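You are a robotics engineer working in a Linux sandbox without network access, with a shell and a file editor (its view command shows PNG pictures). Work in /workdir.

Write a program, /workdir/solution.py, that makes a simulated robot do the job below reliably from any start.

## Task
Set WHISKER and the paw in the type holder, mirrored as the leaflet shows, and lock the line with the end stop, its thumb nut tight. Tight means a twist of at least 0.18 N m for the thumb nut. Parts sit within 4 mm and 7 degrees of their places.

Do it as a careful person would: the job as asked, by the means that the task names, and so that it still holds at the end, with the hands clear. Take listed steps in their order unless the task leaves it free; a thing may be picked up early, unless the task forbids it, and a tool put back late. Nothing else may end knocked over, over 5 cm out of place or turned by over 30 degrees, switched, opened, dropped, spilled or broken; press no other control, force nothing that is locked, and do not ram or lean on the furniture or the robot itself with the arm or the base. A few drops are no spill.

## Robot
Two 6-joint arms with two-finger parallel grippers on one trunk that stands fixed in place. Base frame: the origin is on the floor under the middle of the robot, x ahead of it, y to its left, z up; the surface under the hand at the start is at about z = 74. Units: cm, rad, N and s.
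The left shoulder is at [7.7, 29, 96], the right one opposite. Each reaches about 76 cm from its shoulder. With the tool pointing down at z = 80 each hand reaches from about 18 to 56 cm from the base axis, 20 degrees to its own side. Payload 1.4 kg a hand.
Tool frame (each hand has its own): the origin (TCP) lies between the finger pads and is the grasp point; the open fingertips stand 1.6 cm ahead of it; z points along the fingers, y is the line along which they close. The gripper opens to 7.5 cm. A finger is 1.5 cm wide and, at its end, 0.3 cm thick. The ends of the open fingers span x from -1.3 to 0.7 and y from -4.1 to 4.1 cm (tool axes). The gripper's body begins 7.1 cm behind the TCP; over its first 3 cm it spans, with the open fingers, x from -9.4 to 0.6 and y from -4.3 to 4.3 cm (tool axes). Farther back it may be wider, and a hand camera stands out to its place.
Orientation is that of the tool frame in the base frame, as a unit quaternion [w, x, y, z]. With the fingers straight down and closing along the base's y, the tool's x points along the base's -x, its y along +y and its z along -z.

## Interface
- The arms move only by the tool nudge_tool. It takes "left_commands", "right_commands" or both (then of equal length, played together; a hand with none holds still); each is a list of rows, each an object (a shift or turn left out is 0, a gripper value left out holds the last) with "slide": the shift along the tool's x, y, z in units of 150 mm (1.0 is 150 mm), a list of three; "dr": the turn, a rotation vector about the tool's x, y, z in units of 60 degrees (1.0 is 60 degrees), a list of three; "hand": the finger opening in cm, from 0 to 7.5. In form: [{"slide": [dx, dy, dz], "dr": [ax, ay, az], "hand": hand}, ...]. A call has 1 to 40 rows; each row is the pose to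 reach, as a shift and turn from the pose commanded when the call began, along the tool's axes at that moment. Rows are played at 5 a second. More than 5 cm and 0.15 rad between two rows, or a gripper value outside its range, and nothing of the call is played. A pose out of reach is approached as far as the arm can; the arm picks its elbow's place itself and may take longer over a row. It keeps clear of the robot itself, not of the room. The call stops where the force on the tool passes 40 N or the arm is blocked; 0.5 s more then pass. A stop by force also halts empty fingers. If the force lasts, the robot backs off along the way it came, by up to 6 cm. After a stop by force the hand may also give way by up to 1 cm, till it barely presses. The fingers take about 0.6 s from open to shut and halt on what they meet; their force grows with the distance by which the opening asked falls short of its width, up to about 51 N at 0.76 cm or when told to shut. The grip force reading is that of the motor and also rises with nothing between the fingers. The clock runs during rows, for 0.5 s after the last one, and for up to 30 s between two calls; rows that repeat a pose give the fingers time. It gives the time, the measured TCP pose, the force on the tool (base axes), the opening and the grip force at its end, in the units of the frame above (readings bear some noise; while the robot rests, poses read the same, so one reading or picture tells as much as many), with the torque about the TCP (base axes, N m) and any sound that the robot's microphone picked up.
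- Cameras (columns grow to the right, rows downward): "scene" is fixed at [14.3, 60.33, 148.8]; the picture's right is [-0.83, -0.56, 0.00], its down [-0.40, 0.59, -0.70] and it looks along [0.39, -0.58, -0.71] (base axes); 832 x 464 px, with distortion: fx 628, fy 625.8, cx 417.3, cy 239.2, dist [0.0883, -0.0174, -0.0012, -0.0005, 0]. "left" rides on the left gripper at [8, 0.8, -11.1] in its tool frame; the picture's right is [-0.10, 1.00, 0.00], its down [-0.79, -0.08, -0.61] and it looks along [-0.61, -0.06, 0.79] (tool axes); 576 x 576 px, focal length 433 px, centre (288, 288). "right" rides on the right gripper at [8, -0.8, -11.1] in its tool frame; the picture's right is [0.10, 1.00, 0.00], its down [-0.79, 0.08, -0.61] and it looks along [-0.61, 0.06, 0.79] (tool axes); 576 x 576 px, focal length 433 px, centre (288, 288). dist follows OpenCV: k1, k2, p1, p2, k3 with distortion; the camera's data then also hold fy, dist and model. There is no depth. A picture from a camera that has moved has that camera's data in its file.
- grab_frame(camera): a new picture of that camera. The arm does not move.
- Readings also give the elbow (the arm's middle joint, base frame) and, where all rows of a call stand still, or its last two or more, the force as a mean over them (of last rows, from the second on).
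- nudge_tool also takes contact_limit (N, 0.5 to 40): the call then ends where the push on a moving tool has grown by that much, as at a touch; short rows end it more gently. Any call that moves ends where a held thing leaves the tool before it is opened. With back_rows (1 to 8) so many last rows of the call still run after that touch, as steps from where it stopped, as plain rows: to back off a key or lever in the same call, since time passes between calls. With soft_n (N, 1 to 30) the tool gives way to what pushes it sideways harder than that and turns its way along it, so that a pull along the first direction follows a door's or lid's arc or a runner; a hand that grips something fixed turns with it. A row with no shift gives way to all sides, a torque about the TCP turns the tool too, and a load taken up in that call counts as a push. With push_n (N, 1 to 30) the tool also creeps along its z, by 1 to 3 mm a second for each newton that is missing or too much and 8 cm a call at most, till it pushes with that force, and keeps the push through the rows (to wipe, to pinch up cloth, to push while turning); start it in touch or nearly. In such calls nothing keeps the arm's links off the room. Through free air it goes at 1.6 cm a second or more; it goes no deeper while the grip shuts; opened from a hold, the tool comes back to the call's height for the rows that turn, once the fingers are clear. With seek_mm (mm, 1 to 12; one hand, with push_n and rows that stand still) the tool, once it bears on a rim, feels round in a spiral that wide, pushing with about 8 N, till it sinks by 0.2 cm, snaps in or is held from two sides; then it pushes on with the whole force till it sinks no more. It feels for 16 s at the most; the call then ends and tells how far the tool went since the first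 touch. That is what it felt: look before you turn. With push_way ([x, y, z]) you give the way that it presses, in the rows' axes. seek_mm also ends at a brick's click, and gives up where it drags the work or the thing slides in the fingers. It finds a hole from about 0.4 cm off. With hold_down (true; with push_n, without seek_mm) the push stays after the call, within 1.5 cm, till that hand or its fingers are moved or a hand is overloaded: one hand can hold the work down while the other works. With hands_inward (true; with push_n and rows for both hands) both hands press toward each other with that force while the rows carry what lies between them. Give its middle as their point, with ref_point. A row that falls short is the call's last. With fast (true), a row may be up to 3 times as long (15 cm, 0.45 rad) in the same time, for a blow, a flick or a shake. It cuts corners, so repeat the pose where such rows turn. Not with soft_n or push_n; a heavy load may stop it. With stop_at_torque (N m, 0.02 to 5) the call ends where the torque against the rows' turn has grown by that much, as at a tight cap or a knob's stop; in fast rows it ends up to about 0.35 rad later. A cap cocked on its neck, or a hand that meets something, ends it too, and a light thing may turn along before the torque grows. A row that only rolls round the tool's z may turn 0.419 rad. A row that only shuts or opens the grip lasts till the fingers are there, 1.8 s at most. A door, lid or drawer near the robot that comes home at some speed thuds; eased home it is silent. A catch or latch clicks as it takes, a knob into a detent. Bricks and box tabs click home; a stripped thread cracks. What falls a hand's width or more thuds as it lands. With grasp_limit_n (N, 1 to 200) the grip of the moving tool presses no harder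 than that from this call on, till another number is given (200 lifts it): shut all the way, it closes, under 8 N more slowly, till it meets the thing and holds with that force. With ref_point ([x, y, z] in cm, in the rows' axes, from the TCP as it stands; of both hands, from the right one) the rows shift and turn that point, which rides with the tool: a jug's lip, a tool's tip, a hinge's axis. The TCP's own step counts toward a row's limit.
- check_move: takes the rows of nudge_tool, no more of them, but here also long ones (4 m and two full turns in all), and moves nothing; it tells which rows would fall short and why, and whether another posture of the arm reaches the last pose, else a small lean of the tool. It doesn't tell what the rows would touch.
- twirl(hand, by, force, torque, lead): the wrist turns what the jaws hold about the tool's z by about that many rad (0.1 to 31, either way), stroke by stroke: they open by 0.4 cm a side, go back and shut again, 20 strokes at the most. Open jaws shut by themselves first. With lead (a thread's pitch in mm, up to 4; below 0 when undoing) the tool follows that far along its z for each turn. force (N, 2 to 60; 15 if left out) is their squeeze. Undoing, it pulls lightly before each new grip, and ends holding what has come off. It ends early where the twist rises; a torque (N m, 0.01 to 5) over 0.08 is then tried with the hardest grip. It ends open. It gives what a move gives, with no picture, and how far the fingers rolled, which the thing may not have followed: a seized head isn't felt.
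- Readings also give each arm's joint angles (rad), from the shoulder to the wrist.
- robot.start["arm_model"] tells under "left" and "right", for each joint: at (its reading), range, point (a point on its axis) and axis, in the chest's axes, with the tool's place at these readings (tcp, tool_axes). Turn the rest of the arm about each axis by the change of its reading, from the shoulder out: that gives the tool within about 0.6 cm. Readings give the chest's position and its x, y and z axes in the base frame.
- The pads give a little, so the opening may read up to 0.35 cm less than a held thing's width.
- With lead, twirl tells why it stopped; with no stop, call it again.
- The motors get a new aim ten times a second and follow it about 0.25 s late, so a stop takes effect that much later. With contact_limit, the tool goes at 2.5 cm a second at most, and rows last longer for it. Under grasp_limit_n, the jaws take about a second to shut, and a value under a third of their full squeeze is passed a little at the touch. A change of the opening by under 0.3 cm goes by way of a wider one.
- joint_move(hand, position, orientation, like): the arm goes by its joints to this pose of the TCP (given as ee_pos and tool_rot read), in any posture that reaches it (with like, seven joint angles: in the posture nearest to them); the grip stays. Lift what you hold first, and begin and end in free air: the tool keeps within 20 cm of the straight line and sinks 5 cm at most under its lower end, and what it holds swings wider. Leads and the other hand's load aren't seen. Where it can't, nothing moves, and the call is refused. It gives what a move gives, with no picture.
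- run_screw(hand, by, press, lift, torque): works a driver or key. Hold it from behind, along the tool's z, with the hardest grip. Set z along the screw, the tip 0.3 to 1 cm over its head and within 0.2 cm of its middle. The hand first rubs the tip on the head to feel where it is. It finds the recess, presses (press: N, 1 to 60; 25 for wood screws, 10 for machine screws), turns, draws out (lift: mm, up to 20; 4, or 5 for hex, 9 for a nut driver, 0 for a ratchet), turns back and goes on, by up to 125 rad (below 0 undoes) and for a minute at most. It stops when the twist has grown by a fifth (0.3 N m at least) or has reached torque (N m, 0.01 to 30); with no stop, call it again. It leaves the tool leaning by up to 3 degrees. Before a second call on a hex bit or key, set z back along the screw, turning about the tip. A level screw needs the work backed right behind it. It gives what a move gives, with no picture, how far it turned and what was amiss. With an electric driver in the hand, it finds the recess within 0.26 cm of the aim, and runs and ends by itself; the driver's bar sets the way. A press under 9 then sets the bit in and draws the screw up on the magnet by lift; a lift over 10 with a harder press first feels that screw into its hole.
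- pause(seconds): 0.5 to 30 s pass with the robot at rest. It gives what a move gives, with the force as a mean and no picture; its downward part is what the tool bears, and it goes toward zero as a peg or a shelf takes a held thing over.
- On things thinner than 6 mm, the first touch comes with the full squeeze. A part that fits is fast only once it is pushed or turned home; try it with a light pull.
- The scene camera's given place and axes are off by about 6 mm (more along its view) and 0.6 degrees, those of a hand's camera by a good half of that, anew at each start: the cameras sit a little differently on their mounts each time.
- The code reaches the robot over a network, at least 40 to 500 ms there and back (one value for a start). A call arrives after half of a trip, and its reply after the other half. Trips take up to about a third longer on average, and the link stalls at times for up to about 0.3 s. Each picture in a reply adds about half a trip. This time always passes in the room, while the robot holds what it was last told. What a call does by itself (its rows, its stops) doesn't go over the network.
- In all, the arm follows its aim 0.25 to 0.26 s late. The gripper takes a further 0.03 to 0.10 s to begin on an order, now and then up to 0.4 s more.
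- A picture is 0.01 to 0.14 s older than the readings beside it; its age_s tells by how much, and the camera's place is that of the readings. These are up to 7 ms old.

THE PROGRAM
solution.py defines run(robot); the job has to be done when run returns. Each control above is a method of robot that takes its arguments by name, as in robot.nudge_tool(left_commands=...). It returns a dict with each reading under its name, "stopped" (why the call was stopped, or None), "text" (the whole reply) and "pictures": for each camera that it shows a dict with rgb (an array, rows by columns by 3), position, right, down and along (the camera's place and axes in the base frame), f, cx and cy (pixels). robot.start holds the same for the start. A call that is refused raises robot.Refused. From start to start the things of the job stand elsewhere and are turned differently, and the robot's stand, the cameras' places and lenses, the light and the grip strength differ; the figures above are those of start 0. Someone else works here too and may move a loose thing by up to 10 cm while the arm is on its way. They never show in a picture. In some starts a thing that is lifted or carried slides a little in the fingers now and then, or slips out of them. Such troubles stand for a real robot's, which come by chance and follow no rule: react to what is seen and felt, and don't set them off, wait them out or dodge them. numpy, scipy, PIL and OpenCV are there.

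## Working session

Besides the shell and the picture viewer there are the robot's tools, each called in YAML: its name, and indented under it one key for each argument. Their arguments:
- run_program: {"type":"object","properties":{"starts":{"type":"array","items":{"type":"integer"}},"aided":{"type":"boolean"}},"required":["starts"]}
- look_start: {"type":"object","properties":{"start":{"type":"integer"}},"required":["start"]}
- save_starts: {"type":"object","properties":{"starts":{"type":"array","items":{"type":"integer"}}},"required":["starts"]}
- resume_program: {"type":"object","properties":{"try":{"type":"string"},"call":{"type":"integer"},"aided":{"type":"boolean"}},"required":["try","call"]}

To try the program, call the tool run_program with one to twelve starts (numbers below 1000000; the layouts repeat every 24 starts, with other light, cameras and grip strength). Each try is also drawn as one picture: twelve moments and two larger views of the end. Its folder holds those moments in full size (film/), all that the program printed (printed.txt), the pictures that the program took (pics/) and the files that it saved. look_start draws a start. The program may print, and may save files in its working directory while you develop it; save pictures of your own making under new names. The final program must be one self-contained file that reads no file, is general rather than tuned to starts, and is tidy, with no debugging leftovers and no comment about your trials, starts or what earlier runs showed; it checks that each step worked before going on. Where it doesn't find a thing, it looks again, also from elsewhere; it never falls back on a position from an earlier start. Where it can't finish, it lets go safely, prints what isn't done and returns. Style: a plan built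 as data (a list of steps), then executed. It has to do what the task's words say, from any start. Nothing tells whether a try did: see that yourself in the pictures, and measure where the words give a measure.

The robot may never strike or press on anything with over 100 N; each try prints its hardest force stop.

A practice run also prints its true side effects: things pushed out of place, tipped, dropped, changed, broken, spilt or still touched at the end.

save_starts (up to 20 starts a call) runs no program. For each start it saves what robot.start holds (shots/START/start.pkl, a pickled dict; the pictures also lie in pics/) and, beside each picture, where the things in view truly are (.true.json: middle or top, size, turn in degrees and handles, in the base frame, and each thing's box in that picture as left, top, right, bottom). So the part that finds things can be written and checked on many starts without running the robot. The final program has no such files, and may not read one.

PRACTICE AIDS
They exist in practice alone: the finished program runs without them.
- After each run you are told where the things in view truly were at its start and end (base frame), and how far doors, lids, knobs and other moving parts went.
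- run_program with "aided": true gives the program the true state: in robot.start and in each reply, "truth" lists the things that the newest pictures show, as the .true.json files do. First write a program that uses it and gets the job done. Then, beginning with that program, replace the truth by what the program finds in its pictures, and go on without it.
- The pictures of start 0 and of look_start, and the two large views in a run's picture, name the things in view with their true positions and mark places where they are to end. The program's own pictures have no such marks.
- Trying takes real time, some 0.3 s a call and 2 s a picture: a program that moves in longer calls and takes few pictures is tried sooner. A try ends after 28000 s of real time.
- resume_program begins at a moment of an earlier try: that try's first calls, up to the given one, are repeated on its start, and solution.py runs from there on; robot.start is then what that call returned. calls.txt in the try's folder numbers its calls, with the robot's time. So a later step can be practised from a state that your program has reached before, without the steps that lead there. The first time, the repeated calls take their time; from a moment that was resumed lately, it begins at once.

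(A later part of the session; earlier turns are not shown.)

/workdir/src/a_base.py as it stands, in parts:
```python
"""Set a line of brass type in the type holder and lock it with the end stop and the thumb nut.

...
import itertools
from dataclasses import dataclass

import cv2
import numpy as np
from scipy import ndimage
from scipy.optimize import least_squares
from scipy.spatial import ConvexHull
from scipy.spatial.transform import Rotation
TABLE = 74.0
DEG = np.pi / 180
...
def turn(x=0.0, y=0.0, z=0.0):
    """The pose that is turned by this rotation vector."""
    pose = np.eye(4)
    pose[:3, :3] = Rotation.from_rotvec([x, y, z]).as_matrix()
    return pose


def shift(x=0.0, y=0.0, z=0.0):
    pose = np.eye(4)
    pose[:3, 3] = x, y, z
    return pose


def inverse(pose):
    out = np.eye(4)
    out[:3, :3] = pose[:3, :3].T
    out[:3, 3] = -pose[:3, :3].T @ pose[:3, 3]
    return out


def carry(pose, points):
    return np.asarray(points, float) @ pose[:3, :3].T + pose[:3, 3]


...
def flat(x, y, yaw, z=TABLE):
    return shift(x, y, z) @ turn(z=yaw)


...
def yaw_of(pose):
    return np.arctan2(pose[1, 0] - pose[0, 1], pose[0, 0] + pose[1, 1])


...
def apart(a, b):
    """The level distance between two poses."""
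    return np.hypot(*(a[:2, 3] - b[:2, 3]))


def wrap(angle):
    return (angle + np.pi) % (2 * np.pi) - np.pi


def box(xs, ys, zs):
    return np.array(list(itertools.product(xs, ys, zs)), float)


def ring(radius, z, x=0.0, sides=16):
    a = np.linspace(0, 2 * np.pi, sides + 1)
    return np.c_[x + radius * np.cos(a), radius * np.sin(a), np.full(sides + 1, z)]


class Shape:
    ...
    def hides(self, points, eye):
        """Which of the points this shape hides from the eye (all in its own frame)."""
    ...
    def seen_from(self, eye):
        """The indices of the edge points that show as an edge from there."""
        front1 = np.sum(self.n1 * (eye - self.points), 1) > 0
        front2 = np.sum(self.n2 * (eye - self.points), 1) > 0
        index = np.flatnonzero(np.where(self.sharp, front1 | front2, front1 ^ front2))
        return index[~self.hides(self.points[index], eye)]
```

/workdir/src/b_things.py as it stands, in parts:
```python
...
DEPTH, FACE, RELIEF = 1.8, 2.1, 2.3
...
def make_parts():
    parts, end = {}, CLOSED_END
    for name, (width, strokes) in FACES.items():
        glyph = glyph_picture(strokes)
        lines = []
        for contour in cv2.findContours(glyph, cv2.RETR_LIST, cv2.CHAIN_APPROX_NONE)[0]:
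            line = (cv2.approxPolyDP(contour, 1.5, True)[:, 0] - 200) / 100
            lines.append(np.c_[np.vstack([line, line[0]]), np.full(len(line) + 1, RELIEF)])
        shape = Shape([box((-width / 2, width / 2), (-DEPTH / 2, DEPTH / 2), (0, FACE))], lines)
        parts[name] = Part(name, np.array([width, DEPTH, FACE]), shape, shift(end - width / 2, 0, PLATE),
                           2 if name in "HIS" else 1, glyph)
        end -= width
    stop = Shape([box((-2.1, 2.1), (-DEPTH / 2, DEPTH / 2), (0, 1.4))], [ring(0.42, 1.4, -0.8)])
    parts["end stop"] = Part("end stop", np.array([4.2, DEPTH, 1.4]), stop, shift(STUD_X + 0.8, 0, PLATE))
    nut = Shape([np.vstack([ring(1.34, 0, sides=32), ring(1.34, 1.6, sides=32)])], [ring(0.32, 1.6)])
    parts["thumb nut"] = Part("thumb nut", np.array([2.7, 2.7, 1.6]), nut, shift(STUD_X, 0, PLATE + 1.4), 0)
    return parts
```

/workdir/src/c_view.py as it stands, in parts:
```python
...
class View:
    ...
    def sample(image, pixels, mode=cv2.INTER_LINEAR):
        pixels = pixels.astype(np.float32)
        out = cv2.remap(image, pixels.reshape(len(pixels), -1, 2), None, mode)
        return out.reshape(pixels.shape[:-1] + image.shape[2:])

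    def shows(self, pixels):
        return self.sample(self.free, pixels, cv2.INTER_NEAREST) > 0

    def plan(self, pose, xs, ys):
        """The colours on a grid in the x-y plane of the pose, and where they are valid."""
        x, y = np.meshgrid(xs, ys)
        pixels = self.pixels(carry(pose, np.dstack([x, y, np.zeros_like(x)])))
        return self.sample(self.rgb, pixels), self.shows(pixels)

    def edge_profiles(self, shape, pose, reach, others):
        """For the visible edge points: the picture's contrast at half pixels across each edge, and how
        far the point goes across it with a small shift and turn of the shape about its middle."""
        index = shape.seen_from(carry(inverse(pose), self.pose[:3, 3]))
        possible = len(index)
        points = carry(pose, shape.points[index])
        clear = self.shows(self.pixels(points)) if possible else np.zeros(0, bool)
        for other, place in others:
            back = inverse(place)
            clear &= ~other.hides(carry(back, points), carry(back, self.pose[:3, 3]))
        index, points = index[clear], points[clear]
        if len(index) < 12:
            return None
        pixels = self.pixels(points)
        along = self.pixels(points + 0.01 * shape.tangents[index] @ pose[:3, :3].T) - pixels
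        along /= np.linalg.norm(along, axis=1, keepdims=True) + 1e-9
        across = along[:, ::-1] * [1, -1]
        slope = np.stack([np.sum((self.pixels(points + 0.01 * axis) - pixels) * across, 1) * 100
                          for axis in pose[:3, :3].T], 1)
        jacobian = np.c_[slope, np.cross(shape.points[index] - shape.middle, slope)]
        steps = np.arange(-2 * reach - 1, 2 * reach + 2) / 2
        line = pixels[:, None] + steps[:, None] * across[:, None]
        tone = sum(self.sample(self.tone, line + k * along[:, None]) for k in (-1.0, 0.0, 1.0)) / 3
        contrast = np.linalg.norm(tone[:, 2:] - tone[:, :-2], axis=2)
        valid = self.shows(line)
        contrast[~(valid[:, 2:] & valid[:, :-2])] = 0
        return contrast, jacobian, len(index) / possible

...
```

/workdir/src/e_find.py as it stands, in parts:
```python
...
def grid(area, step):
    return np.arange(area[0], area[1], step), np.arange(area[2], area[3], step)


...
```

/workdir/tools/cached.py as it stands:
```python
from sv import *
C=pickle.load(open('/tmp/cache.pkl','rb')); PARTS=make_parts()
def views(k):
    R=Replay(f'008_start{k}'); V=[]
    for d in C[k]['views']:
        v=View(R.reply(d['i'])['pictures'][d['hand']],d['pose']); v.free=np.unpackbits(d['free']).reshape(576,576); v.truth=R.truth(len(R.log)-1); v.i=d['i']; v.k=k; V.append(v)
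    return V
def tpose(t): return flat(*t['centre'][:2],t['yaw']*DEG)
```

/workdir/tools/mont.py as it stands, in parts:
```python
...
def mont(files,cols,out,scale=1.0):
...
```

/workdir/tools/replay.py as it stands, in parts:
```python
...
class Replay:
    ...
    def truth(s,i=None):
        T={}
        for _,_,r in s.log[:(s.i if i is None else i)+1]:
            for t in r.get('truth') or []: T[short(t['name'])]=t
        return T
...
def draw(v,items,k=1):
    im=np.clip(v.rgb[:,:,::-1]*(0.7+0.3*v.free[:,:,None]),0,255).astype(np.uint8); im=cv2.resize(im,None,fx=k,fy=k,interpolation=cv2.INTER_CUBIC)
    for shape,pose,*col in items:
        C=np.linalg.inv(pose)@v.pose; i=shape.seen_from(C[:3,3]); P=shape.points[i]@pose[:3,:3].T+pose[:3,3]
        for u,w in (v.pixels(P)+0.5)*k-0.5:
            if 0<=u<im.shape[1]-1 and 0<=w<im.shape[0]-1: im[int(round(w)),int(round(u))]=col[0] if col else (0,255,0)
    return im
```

```bash
cd /workdir && python3 - <<'E'
s=open('src/c_view.py').read()
s=s.replace('''    def edge_profiles(self, shape, pose, reach, others):
        """For the visible edge points: the picture's contrast at half pixels across each edge, and how
        far the point goes across it with a small shift and turn of the shape about its middle."""
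        index = shape.seen_from(carry(inverse(pose), self.pose[:3, 3]))
        possible = len(index)
        points = carry(pose, shape.points[index])
        clear = self.shows(self.pixels(points)) if possible else np.zeros(0, bool)
        for other, place in others:
            back = inverse(place)
            clear &= ~other.hides(carry(back, points), carry(back, self.pose[:3, 3]))
        index, points = index[clear], points[clear]
        if len(index) < 12:
            return None
        pixels = self.pixels(points)
        along = self.pixels(points + 0.01 * shape.tangents[index] @ pose[:3, :3].T) - pixels
        along /= np.linalg.norm(along, axis=1, keepdims=True) + 1e-9
        across = along[:, ::-1] * [1, -1]
''','''    def edges(self, shape, pose, index):
        """Where these edge points are in the picture, and which way their edges run there."""
        points = carry(pose, shape.points[index])
        pixels = self.pixels(points)
        along = self.pixels(points + 0.01 * shape.tangents[index] @ pose[:3, :3].T) - pixels
        return pixels, along / (np.linalg.norm(along, axis=1, keepdims=True) + 1e-9)

    @cached_property
    def edge_maps(self):
        """For eight directions: how clearly an edge runs that way near each pixel."""
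        gx, gy = (cv2.Sobel(self.tone, -1, *d, scale=1 / 8) for d in ((1, 0), (0, 1)))
        contrast = np.array([np.linalg.norm(gy * np.cos(a) - gx * np.sin(a), axis=2)
                             for a in np.arange(8, dtype=np.float32) * np.pi / 8])
        strength = (contrast - np.roll(contrast, 4, axis=0)) / (contrast + 0.08) * self.free
        return ndimage.gaussian_filter(strength, (0, 1.2, 1.2))

    def scan(self, shape, poses, radius):
        """Slide the shape in each of these poses over the bench, and give the pose with the most edges."""
        best = (-np.inf, None)
        slides = box(*[np.arange(-radius, radius + 0.01, 0.12)] * 2, (0,))
        for pose in poses:
            pixels, along = self.edges(shape, pose, shape.seen_from(carry(inverse(pose), self.pose[:3, 3]))[::2])
            middle = carry(pose, shape.middle)
            at = np.rint(pixels + (self.pixels(middle + slides) - self.pixels(middle))[:, None]).astype(int)
            at = np.clip(at, 0, np.array(self.free.shape[::-1]) - 1)
            ways = np.rint(np.arctan2(along[:, 1], along[:, 0]) * 8 / np.pi).astype(int) % 8
            scores = self.edge_maps[ways, at[..., 1], at[..., 0]].mean(1)
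            if scores.max() > best[0]:
                best = scores.max(), shift(*slides[scores.argmax()]) @ pose
        return best[1]

    def edge_profiles(self, shape, pose, reach, others):
        """For the visible edge points: the picture's contrast at half pixels across each edge, and how
        far the point goes across it with a small shift and turn of the shape about its middle."""
        index = shape.seen_from(carry(inverse(pose), self.pose[:3, 3]))
        possible = len(index)
        points = carry(pose, shape.points[index])
        clear = self.shows(self.pixels(points)) if possible else np.zeros(0, bool)
        for other, place in others:
            back = inverse(place)
            clear &= ~other.hides(carry(back, points), carry(back, self.pose[:3, 3]))
        index, points = index[clear], points[clear]
        if len(index) < 12:
            return None
        pixels, along = self.edges(shape, pose, index)
        across = along[:, ::-1] * [1, -1]
''')
open('src/c_view.py','w').write(s)
s=open('src/a_base.py').read()
s=s.replace("from dataclasses import dataclass\n","from dataclasses import dataclass\nfrom functools import cached_property\n").replace("from scipy.optimize import least_squares\n","")
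open('src/a_base.py','w').write(s)
E
cat >> src/e_find.py <<'E'


def is_brass(rgb):
    r, g, b = np.moveaxis(np.log(rgb + 5), -1, 0)
    return (g - b > 0.52) & (r - g > -0.05) & (r - g < 0.85)


def is_black(rgb):
    r, g, b = np.moveaxis(np.log(rgb + 5), -1, 0)
    return (g - b < 0.35) & (((np.abs(r - g) < 0.15) & (np.abs(g - b) < 0.14) & (g < np.log(125))) | (g < np.log(36)))


def patches(view, area, colour, height):
    """The middles of the patches of this colour, for things of that height."""
    xs, ys = grid(area, 0.15)
    rgb, valid = view.plan(shift(z=TABLE + height / 2), xs, ys)
    mask = ndimage.binary_closing(colour(rgb) & valid, iterations=2).astype(np.float32)
    mass = cv2.GaussianBlur(mask, (0, 0), 6)
    peaks = (mass == ndimage.maximum_filter(mass, 13)) & (mass > 0.16)
    spots = [(xs[i], ys[j]) for j, i in zip(*np.nonzero(peaks))]
    return [spot for spot in spots if np.linalg.norm(view.pose[:3, 3] - [*spot, TABLE]) < 48]


def glyph_template(part, yaw=0.0):
    """The relief and the extent of the face on a grid of 29 x 29 points, 0.1 cm apart."""
    x, y = np.meshgrid(*[np.arange(-14, 15, dtype=np.float32) / 10] * 2)
    u, v = np.float32([x * np.cos(yaw) + y * np.sin(yaw), y * np.cos(yaw) - x * np.sin(yaw)])
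    relief = cv2.remap(part.glyph, 200 + 100 * u, 200 + 100 * v, cv2.INTER_LINEAR)
    return relief.ravel(), ((np.abs(u) < part.size[0] / 2) & (np.abs(v) < DEPTH / 2)).ravel()


def correlate(pictures, reliefs, faces):
    """The correlation of each picture with each relief within its face."""
    count = faces.sum(1)
    reliefs = (reliefs - ((reliefs * faces).sum(1) / count)[:, None]) * faces
    spread = np.maximum(pictures ** 2 @ faces.T - (pictures @ faces.T) ** 2 / count, 0) + 15 ** 2 * count
    return pictures @ reliefs.T / np.sqrt(spread * (reliefs ** 2).sum(1))


def read_glyph(view, spot, types):
    """The three types whose faces are most like what stands near this spot, each with a rough pose."""
    steps = np.arange(-26, 27) / 10
    rgb, _ = view.plan(shift(*spot, TABLE + RELIEF), steps, steps)
    windows = np.lib.stride_tricks.sliding_window_view(rgb[..., 1], (29, 29)).reshape(-1, 29 * 29)
    yaws, found = np.arange(36) * 10 * DEG, []
    for part in types:
        scores = correlate(windows, *map(np.float32, zip(*[glyph_template(part, yaw) for yaw in yaws])))
        j, i, k = np.unravel_index(scores.argmax(), (25, 25, 36))
        found.append((scores.max(), part, flat(spot[0] + (i - 12) / 10, spot[1] + (j - 12) / 10, yaws[k])))
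    return [entry[1:] for entry in sorted(found, key=lambda entry: -entry[0])[:3] if entry[0] > 0.5]


def likeness(view, part, pose):
    """How well the top of the part shows there, from 0 to 1."""
    if part.glyph is not None:
        steps = np.arange(-14, 15) / 10
        rgb, valid = view.plan(pose @ shift(z=RELIEF), steps, steps)
        relief, face = glyph_template(part)
        face = face & valid.ravel()
        if face.sum() < 40:
            return 0.0
        return float(correlate(rgb[..., 1].reshape(1, -1), relief[None], np.float32(face[None]))[0, 0])
    pixels = view.pixels(carry(pose, ring(0.65, part.size[2], 0.0 if part.alike == 0 else 0.8)))
    rgb = view.sample(view.rgb, pixels)
    if part.alike == 0:
        return float((rgb[:, 1] > 1.25 * rgb[:, 2] + 10).mean())
    return float(is_black(rgb).mean())


def fit_part(view, part, guess, others=()):
    """Fit a part that rests on something from a rough guess. Its support includes its likeness."""
    spin = 1e-4 if part.alike == 0 else 0.06
    fit = view.fit(part.shape, guess, [0.2, 0.2, 0.25, 0.01, 0.01, spin], others, reach=7)
    if fit.support > 0:
        fit.support *= max(likeness(view, part, fit.pose), 0) ** 0.5
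    return fit


def find_parts(view, area, parts):
    """Every sight of an upright part in this picture, as (part, fit)."""
    stop, nut = parts["end stop"], parts["thumb nut"]
    types = [part for part in parts.values() if part.glyph is not None]
    guesses = [read_glyph(view, spot, types) + [(nut, view.scan(nut.shape, [flat(*spot, 0)], 1.2))]
               for spot in patches(view, area, is_brass, 2.0)]
    for spot in patches(view, area, is_black, 1.4):
        pose = view.scan(stop.shape, [flat(*spot, yaw) for yaw in np.arange(0, 360, 7.5) * DEG], 1.3)
        guesses.append([(stop, pose), (stop, pose @ turn(z=np.pi))])
    sights = [max(((part, fit_part(view, part, pose)) for part, pose in rivals), key=lambda s: s[1].support)
              for rivals in guesses]
    return [(part, fit) for part, fit in sights if fit.support > 0.45 and fit.shown > 0.8]
E
python3 - <<'E'
s=open('/workdir/src/b_things.py').read()
s=s.replace('''2 if name in "HIS" else 1, glyph)''','''2 if name in "HIS" else 1, cv2.GaussianBlur(np.float32(glyph), (0, 0), 6))''')
open('/workdir/src/b_things.py','w').write(s)
E
cat > tools/t_parts.py <<'E'
from cached import *
good={}; bad=[]; ims=[]
for k in range(24,36):
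    seen={}; t0=time.time(); V=views(k)
    for j,v in enumerate(V):
        area=C[k]['mat']+[-5,5.5,-8,8]
        for p,f in find_parts(v,area,PARTS):
            T=tpose(v.truth[p.name]); e=apart(T,f.pose); a=abs(wrap((yaw_of(T)-yaw_of(f.pose))*p.alike))/max(p.alike,1)/DEG
            d=np.linalg.norm(f.pose[:3,3]-v.pose[:3,3])
            if e<2.2 and a<12: good.setdefault(p.name,[]).append((f.support,e,a,d)); seen.setdefault(p.name,[]).append(j)
            else:
                print('  bad',k,v.i,p.name,'sup %.2f shown %.2f e %.1f a %.0f d %.0f'%(f.support,f.shown,e,a,d))
                u=v.pixels(carry(f.pose,p.shape.middle))*3; ims.append(cv2.getRectSubPix(draw(v,[(p.shape,f.pose)],3),(200,200),tuple(map(float,u))))
    surv=[0,1,2]+[j for j,d in enumerate(C[k]['views']) if d['hand']=='right'][:3]
    print(k,'%.1fs/view'%((time.time()-t0)/len(V)),'missing in survey',[n for n in PARTS if not set(seen.get(n,[]))&set(surv)])
for n,g in good.items(): g=np.array(g); print(n,len(g),'sup',np.percentile(g[:,0],[0,10,50]),'err',np.percentile(g[:,1],[50,100]),'yaw',np.percentile(g[:,2],[50,100]))
if ims: mont(ims[:24],8,'view/a.png')
E
time python3 tools/t_parts.py
```

```text
  bad 24 7 thumb nut sup 0.51 shown 1.00 e 49.5 a 0 d 37
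  bad 24 7 end stop sup 0.52 shown 1.00 e 28.9 a 173 d 35
  bad 24 24 thumb nut sup 0.62 shown 1.00 e 49.3 a 0 d 46
  bad 24 24 end stop sup 0.45 shown 1.00 e 48.0 a 162 d 47
  bad 24 26 end stop sup 0.51 shown 1.00 e 28.7 a 173 d 35
  bad 24 28 thumb nut sup 0.70 shown 1.00 e 49.4 a 0 d 48
  bad 24 28 end stop sup 0.49 shown 1.00 e 18.8 a 7 d 21
  bad 24 30 end stop sup 0.47 shown 1.00 e 30.5 a 6 d 34
24 1.0s/view missing in survey []
  bad 25 5 thumb nut sup 0.68 shown 0.87 e 52.8 a 0 d 46
  bad 25 7 thumb nut sup 0.54 shown 1.00 e 52.5 a 0 d 37
  bad 25 24 thumb nut sup 0.74 shown 0.83 e 52.5 a 0 d 46
  bad 25 28 thumb nut sup 0.76 shown 1.00 e 51.4 a 0 d 49
25 1.2s/view missing in survey []
  bad 26 3 thumb nut sup 0.87 shown 1.00 e 42.0 a 0 d 48
  bad 26 5 thumb nut sup 0.75 shown 1.00 e 42.4 a 0 d 41
  bad 26 7 thumb nut sup 0.47 shown 0.88 e 42.5 a 0 d 34
  bad 26 7 end stop sup 0.53 shown 1.00 e 28.7 a 91 d 35
26 0.8s/view missing in survey []
  bad 27 3 end stop sup 0.49 shown 1.00 e 51.8 a 47 d 36
  bad 27 3 end stop sup 0.49 shown 1.00 e 51.8 a 47 d 36
  bad 27 3 end stop sup 0.49 shown 1.00 e 51.8 a 47 d 36
  bad 27 3 end stop sup 0.49 shown 1.00 e 51.8 a 47 d 36
  bad 27 3 end stop sup 0.49 shown 1.00 e 51.9 a 47 d 36
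  bad 27 3 end stop sup 0.49 shown 1.00 e 52.1 a 47 d 36
  bad 27 3 end stop sup 0.49 shown 1.00 e 51.6 a 47 d 36
  bad 27 3 end stop sup 0.49 shown 1.00 e 51.6 a 47 d 36
  bad 27 3 end stop sup 0.49 shown 1.00 e 51.5 a 133 d 37
  bad 27 3 end stop sup 0.49 shown 1.00 e 51.5 a 47 d 37
  bad 27 3 end stop sup 0.50 shown 1.00 e 51.5 a 133 d 37
  bad 27 3 end stop sup 0.50 shown 1.00 e 51.5 a 133 d 37
  bad 27 3 end stop sup 0.50 shown 1.00 e 51.5 a 133 d 37
  bad 27 3 end stop sup 0.49 shown 1.00 e 51.5 a 133 d 37
  bad 27 3 end stop sup 0.50 shown 1.00 e 51.4 a 47 d 37
  bad 27 3 end stop sup 0.50 shown 1.00 e 51.4 a 47 d 37
  bad 27 3 end stop sup 0.49 shown 1.00 e 51.3 a 47 d 37
  bad 27 3 end stop sup 0.49 shown 1.00 e 51.3 a 47 d 37
  bad 27 3 end stop sup 0.49 shown 1.00 e 51.3 a 47 d 37
  bad 27 3 end stop sup 0.49 shown 1.00 e 51.2 a 133 d 37
  bad 27 3 end stop sup 0.50 shown 1.00 e 51.2 a 133 d 37
  bad 27 3 end stop sup 0.50 shown 1.00 e 51.2 a 47 d 37
  bad 27 3 end stop sup 0.50 shown 1.00 e 51.1 a 47 d 37
  bad 27 3 end stop sup 0.50 shown 1.00 e 51.1 a 133 d 37
  bad 27 3 end stop sup 0.50 shown 1.00 e 51.1 a 47 d 37
  bad 27 3 end stop sup 0.49 shown 1.00 e 51.0 a 133 d 37
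  bad 27 3 end stop sup 0.50 shown 1.00 e 51.1 a 47 d 37
  bad 27 3 end stop sup 0.50 shown 1.00 e 51.2 a 133 d 37
  bad 27 3 end stop sup 0.49 shown 1.00 e 51.2 a 47 d 37
  bad 27 5 thumb nut sup 0.73 shown 1.00 e 48.9 a 0 d 41
  bad 27 5 end stop sup 0.48 shown 1.00 e 54.8 a 137 d 39
  bad 27 20 thumb nut sup 0.48 shown 1.00 e 23.0 a 0 d 45
  bad 27 24 thumb nut sup 0.52 shown 0.95 e 22.3 a 0 d 47
27 0.9s/view missing in survey []
  bad 28 5 thumb nut sup 0.70 shown 1.00 e 53.2 a 0 d 47
  bad 28 18 thumb nut sup 0.54 shown 1.00 e 16.7 a 0 d 47
  bad 28 20 thumb nut sup 0.55 shown 1.00 e 18.0 a 0 d 41
  bad 28 28 end stop sup 0.57 shown 1.00 e 9.4 a 11 d 31
  bad 28 30 end stop sup 0.46 shown 1.00 e 10.5 a 169 d 33
28 1.0s/view missing in survey []
  bad 29 11 end stop sup 0.48 shown 1.00 e 12.0 a 22 d 31
  bad 29 15 thumb nut sup 0.66 shown 1.00 e 37.3 a 0 d 39
  bad 29 18 K sup 0.84 shown 1.00 e 3.6 a 3 d 43
  bad 29 20 H sup 0.76 shown 1.00 e 3.2 a 4 d 38
  bad 29 22 E sup 0.46 shown 1.00 e 6.1 a 4 d 43
  bad 29 22 thumb nut sup 0.46 shown 1.00 e 6.5 a 0 d 44
  bad 29 24 thumb nut sup 0.54 shown 1.00 e 16.2 a 0 d 44
  bad 29 24 end stop sup 0.53 shown 1.00 e 19.1 a 157 d 39
  bad 29 24 end stop sup 0.49 shown 1.00 e 22.5 a 156 d 41
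  bad 29 24 end stop sup 0.52 shown 1.00 e 17.8 a 24 d 37
  bad 29 24 end stop sup 0.46 shown 1.00 e 11.8 a 156 d 34
  bad 29 24 end stop sup 0.52 shown 1.00 e 7.1 a 24 d 31
  bad 29 24 end stop sup 0.56 shown 0.91 e 9.1 a 0 d 41
29 0.8s/view missing in survey ['H', 'E']
  bad 30 3 end stop sup 0.45 shown 1.00 e 21.5 a 3 d 44
  bad 30 3 end stop sup 0.46 shown 1.00 e 21.5 a 3 d 44
  bad 30 7 thumb nut sup 0.60 shown 1.00 e 37.8 a 0 d 43
  bad 30 15 end stop sup 0.49 shown 1.00 e 15.0 a 87 d 46
  bad 30 20 thumb nut sup 0.47 shown 1.00 e 31.4 a 0 d 47
  bad 30 22 thumb nut sup 0.46 shown 1.00 e 30.9 a 0 d 37
30 0.8s/view missing in survey []
  bad 31 5 thumb nut sup 0.78 shown 1.00 e 12.4 a 0 d 47
  bad 31 7 thumb nut sup 0.55 shown 1.00 e 12.5 a 0 d 39
  bad 31 7 end stop sup 0.47 shown 0.82 e 29.3 a 138 d 37
  bad 31 15 thumb nut sup 0.65 shown 1.00 e 12.0 a 0 d 42
  bad 31 24 thumb nut sup 0.66 shown 1.00 e 12.4 a 0 d 47
  bad 31 24 end stop sup 0.49 shown 1.00 e 20.3 a 134 d 39
  bad 31 24 end stop sup 0.49 shown 1.00 e 27.6 a 137 d 40
31 0.9s/view missing in survey ['K']
  bad 32 5 thumb nut sup 0.71 shown 1.00 e 37.9 a 0 d 47
  bad 32 7 thumb nut sup 0.55 shown 1.00 e 38.0 a 0 d 38
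  bad 32 9 thumb nut sup 0.50 shown 1.00 e 25.3 a 0 d 46
  bad 32 22 thumb nut sup 0.51 shown 1.00 e 25.1 a 0 d 34
  bad 32 24 end stop sup 0.49 shown 1.00 e 25.0 a 128 d 25
  bad 32 28 end stop sup 0.91 shown 1.00 e 0.7 a 177 d 47
32 1.2s/view missing in survey []
  bad 33 7 thumb nut sup 0.81 shown 1.00 e 45.0 a 0 d 43
  bad 33 22 thumb nut sup 0.60 shown 1.00 e 22.2 a 0 d 42
33 0.9s/view missing in survey []
  bad 34 5 thumb nut sup 0.69 shown 1.00 e 27.7 a 0 d 44
  bad 34 7 thumb nut sup 0.48 shown 0.91 e 27.7 a 0 d 37
  bad 34 24 thumb nut sup 0.76 shown 1.00 e 27.2 a 0 d 46
  bad 34 24 end stop sup 0.67 shown 1.00 e 27.1 a 38 d 29
  bad 34 24 end stop sup 0.66 shown 1.00 e 27.0 a 38 d 29
  bad 34 28 thumb nut sup 0.64 shown 1.00 e 27.1 a 0 d 48
  bad 34 28 end stop sup 0.49 shown 1.00 e 28.7 a 144 d 30
  bad 34 28 end stop sup 0.46 shown 1.00 e 45.0 a 64 d 43
  bad 34 30 end stop sup 0.46 shown 1.00 e 44.4 a 110 d 48
34 0.9s/view missing in survey []
  bad 35 3 end stop sup 0.51 shown 1.00 e 17.8 a 9 d 36
  bad 35 5 thumb nut sup 0.67 shown 1.00 e 24.6 a 0 d 42
  bad 35 7 end stop sup 0.49 shown 1.00 e 27.0 a 81 d 35
  bad 35 26 thumb nut sup 0.67 shown 1.00 e 24.6 a 0 d 46
  bad 35 28 thumb nut sup 0.66 shown 1.00 e 24.8 a 0 d 46
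  bad 35 28 end stop sup 0.50 shown 1.00 e 14.6 a 79 d 41
  bad 35 28 end stop sup 0.51 shown 1.00 e 14.6 a 79 d 41
  bad 35 28 end stop sup 0.46 shown 1.00 e 14.5 a 79 d 41
  bad 35 30 thumb nut sup 0.94 shown 1.00 e 24.4 a 0 d 48
35 0.9s/view missing in survey []
W 39 sup [0.73 0.81 0.89] err [0.52 1.61] yaw [0.67 2.12]
R 34 sup [0.61 0.68 0.86] err [0.75 1.99] yaw [0.97 4.25]
K 34 sup [0.75 0.78 0.87] err [0.96 1.83] yaw [0.49 2.33]
thumb nut 43 sup [0.66 0.71 0.81] err [0.63 1.39] yaw [0. 0.]
H 43 sup [0.64 0.81 0.86] err [0.62 1.61] yaw [0.62 4.05]
paw 40 sup [0.69 0.76 0.87] err [0.71 1.93] yaw [0.73 2.81]
S 36 sup [0.76 0.8  0.88] err [0.58 1.31] yaw [0.59 3.58]
end stop 43 sup [0.76 0.91 0.95] err [0.64 1.86] yaw [0.38 1.72]
I 42 sup [0.58 0.67 0.82] err [0.85 1.87] yaw [0.99 5.54]
E 40 sup [0.55 0.75 0.84] err [0.7  2.03] yaw [1.   5.16]
real	2m29.266s
user	4m13.626s
sys	0m0.462s
```

```bash
cd /workdir && python3 - <<'E'
s=open('src/e_find.py').read()
a=s.index("    pixels = view.pixels(carry(pose, ring(0.65")
b=s.index("def fit_part")
s=s[:a]+'''
    def colours(*circle):
        return view.sample(view.rgb, view.pixels(carry(pose, ring(*circle))))

    if part.alike == 0:
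        top, hole = colours(0.8, part.size[2]), colours(0.1, part.size[2])
        dark = np.clip((0.9 - hole[:, 1].mean() / top[:, 1].mean()) / 0.35, 0, 1)
        return float((top[:, 1] > 1.25 * top[:, 2] + 10).mean() * dark)
    return float(is_black(colours(0.65, part.size[2], 0.8)).mean() * (1 - is_black(colours(3.0, 0.7)).mean()))


'''+s[b:]
s=s.replace('''    peaks = (mass == ndimage.maximum_filter(mass, 13)) & (mass > 0.16)
''','''    peaks = (mass == ndimage.maximum_filter(mass, 13)) & (mass > 0.16) & (mass < 0.97)
''')
s=s.replace("fit.support > 0.45 and fit.shown > 0.8","fit.support > 0.58 and fit.shown > 0.8")
open('src/e_find.py','w').write(s)
E
time python3 tools/t_parts.py
```

```text
24 0.9s/view missing in survey []
25 0.8s/view missing in survey []
26 0.6s/view missing in survey []
27 0.7s/view missing in survey []
28 1.0s/view missing in survey []
  bad 29 18 K sup 0.84 shown 1.00 e 3.6 a 3 d 43
  bad 29 20 H sup 0.76 shown 1.00 e 3.2 a 4 d 38
29 0.7s/view missing in survey ['H', 'E']
30 0.8s/view missing in survey []
31 0.8s/view missing in survey ['K']
  bad 32 28 end stop sup 0.77 shown 1.00 e 0.7 a 177 d 47
32 0.8s/view missing in survey []
33 0.9s/view missing in survey []
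34 0.8s/view missing in survey []
35 0.7s/view missing in survey []
W 39 sup [0.73 0.81 0.89] err [0.52 1.61] yaw [0.67 2.12]
R 34 sup [0.61 0.68 0.86] err [0.75 1.99] yaw [0.97 4.25]
K 34 sup [0.75 0.78 0.87] err [0.96 1.83] yaw [0.49 2.33]
thumb nut 43 sup [0.66 0.71 0.81] err [0.63 1.39] yaw [0. 0.]
H 43 sup [0.64 0.81 0.86] err [0.62 1.61] yaw [0.62 4.05]
paw 40 sup [0.69 0.76 0.87] err [0.71 1.93] yaw [0.73 2.81]
S 36 sup [0.76 0.8  0.88] err [0.58 1.31] yaw [0.59 3.58]
end stop 43 sup [0.64 0.82 0.92] err [0.64 1.86] yaw [0.38 1.72]
I 42 sup [0.58 0.67 0.82] err [0.85 1.87] yaw [0.99 5.54]
E 38 sup [0.72 0.77 0.84] err [0.6  2.03] yaw [0.91 3.61]/workdir/src/e_find.py:132: RuntimeWarning: invalid value encountered in scalar divide
  dark = np.clip((0.9 - hole[:, 1].mean() / top[:, 1].mean()) / 0.35, 0, 1)

real	2m4.047s
user	3m37.757s
sys	0m0.425s
```

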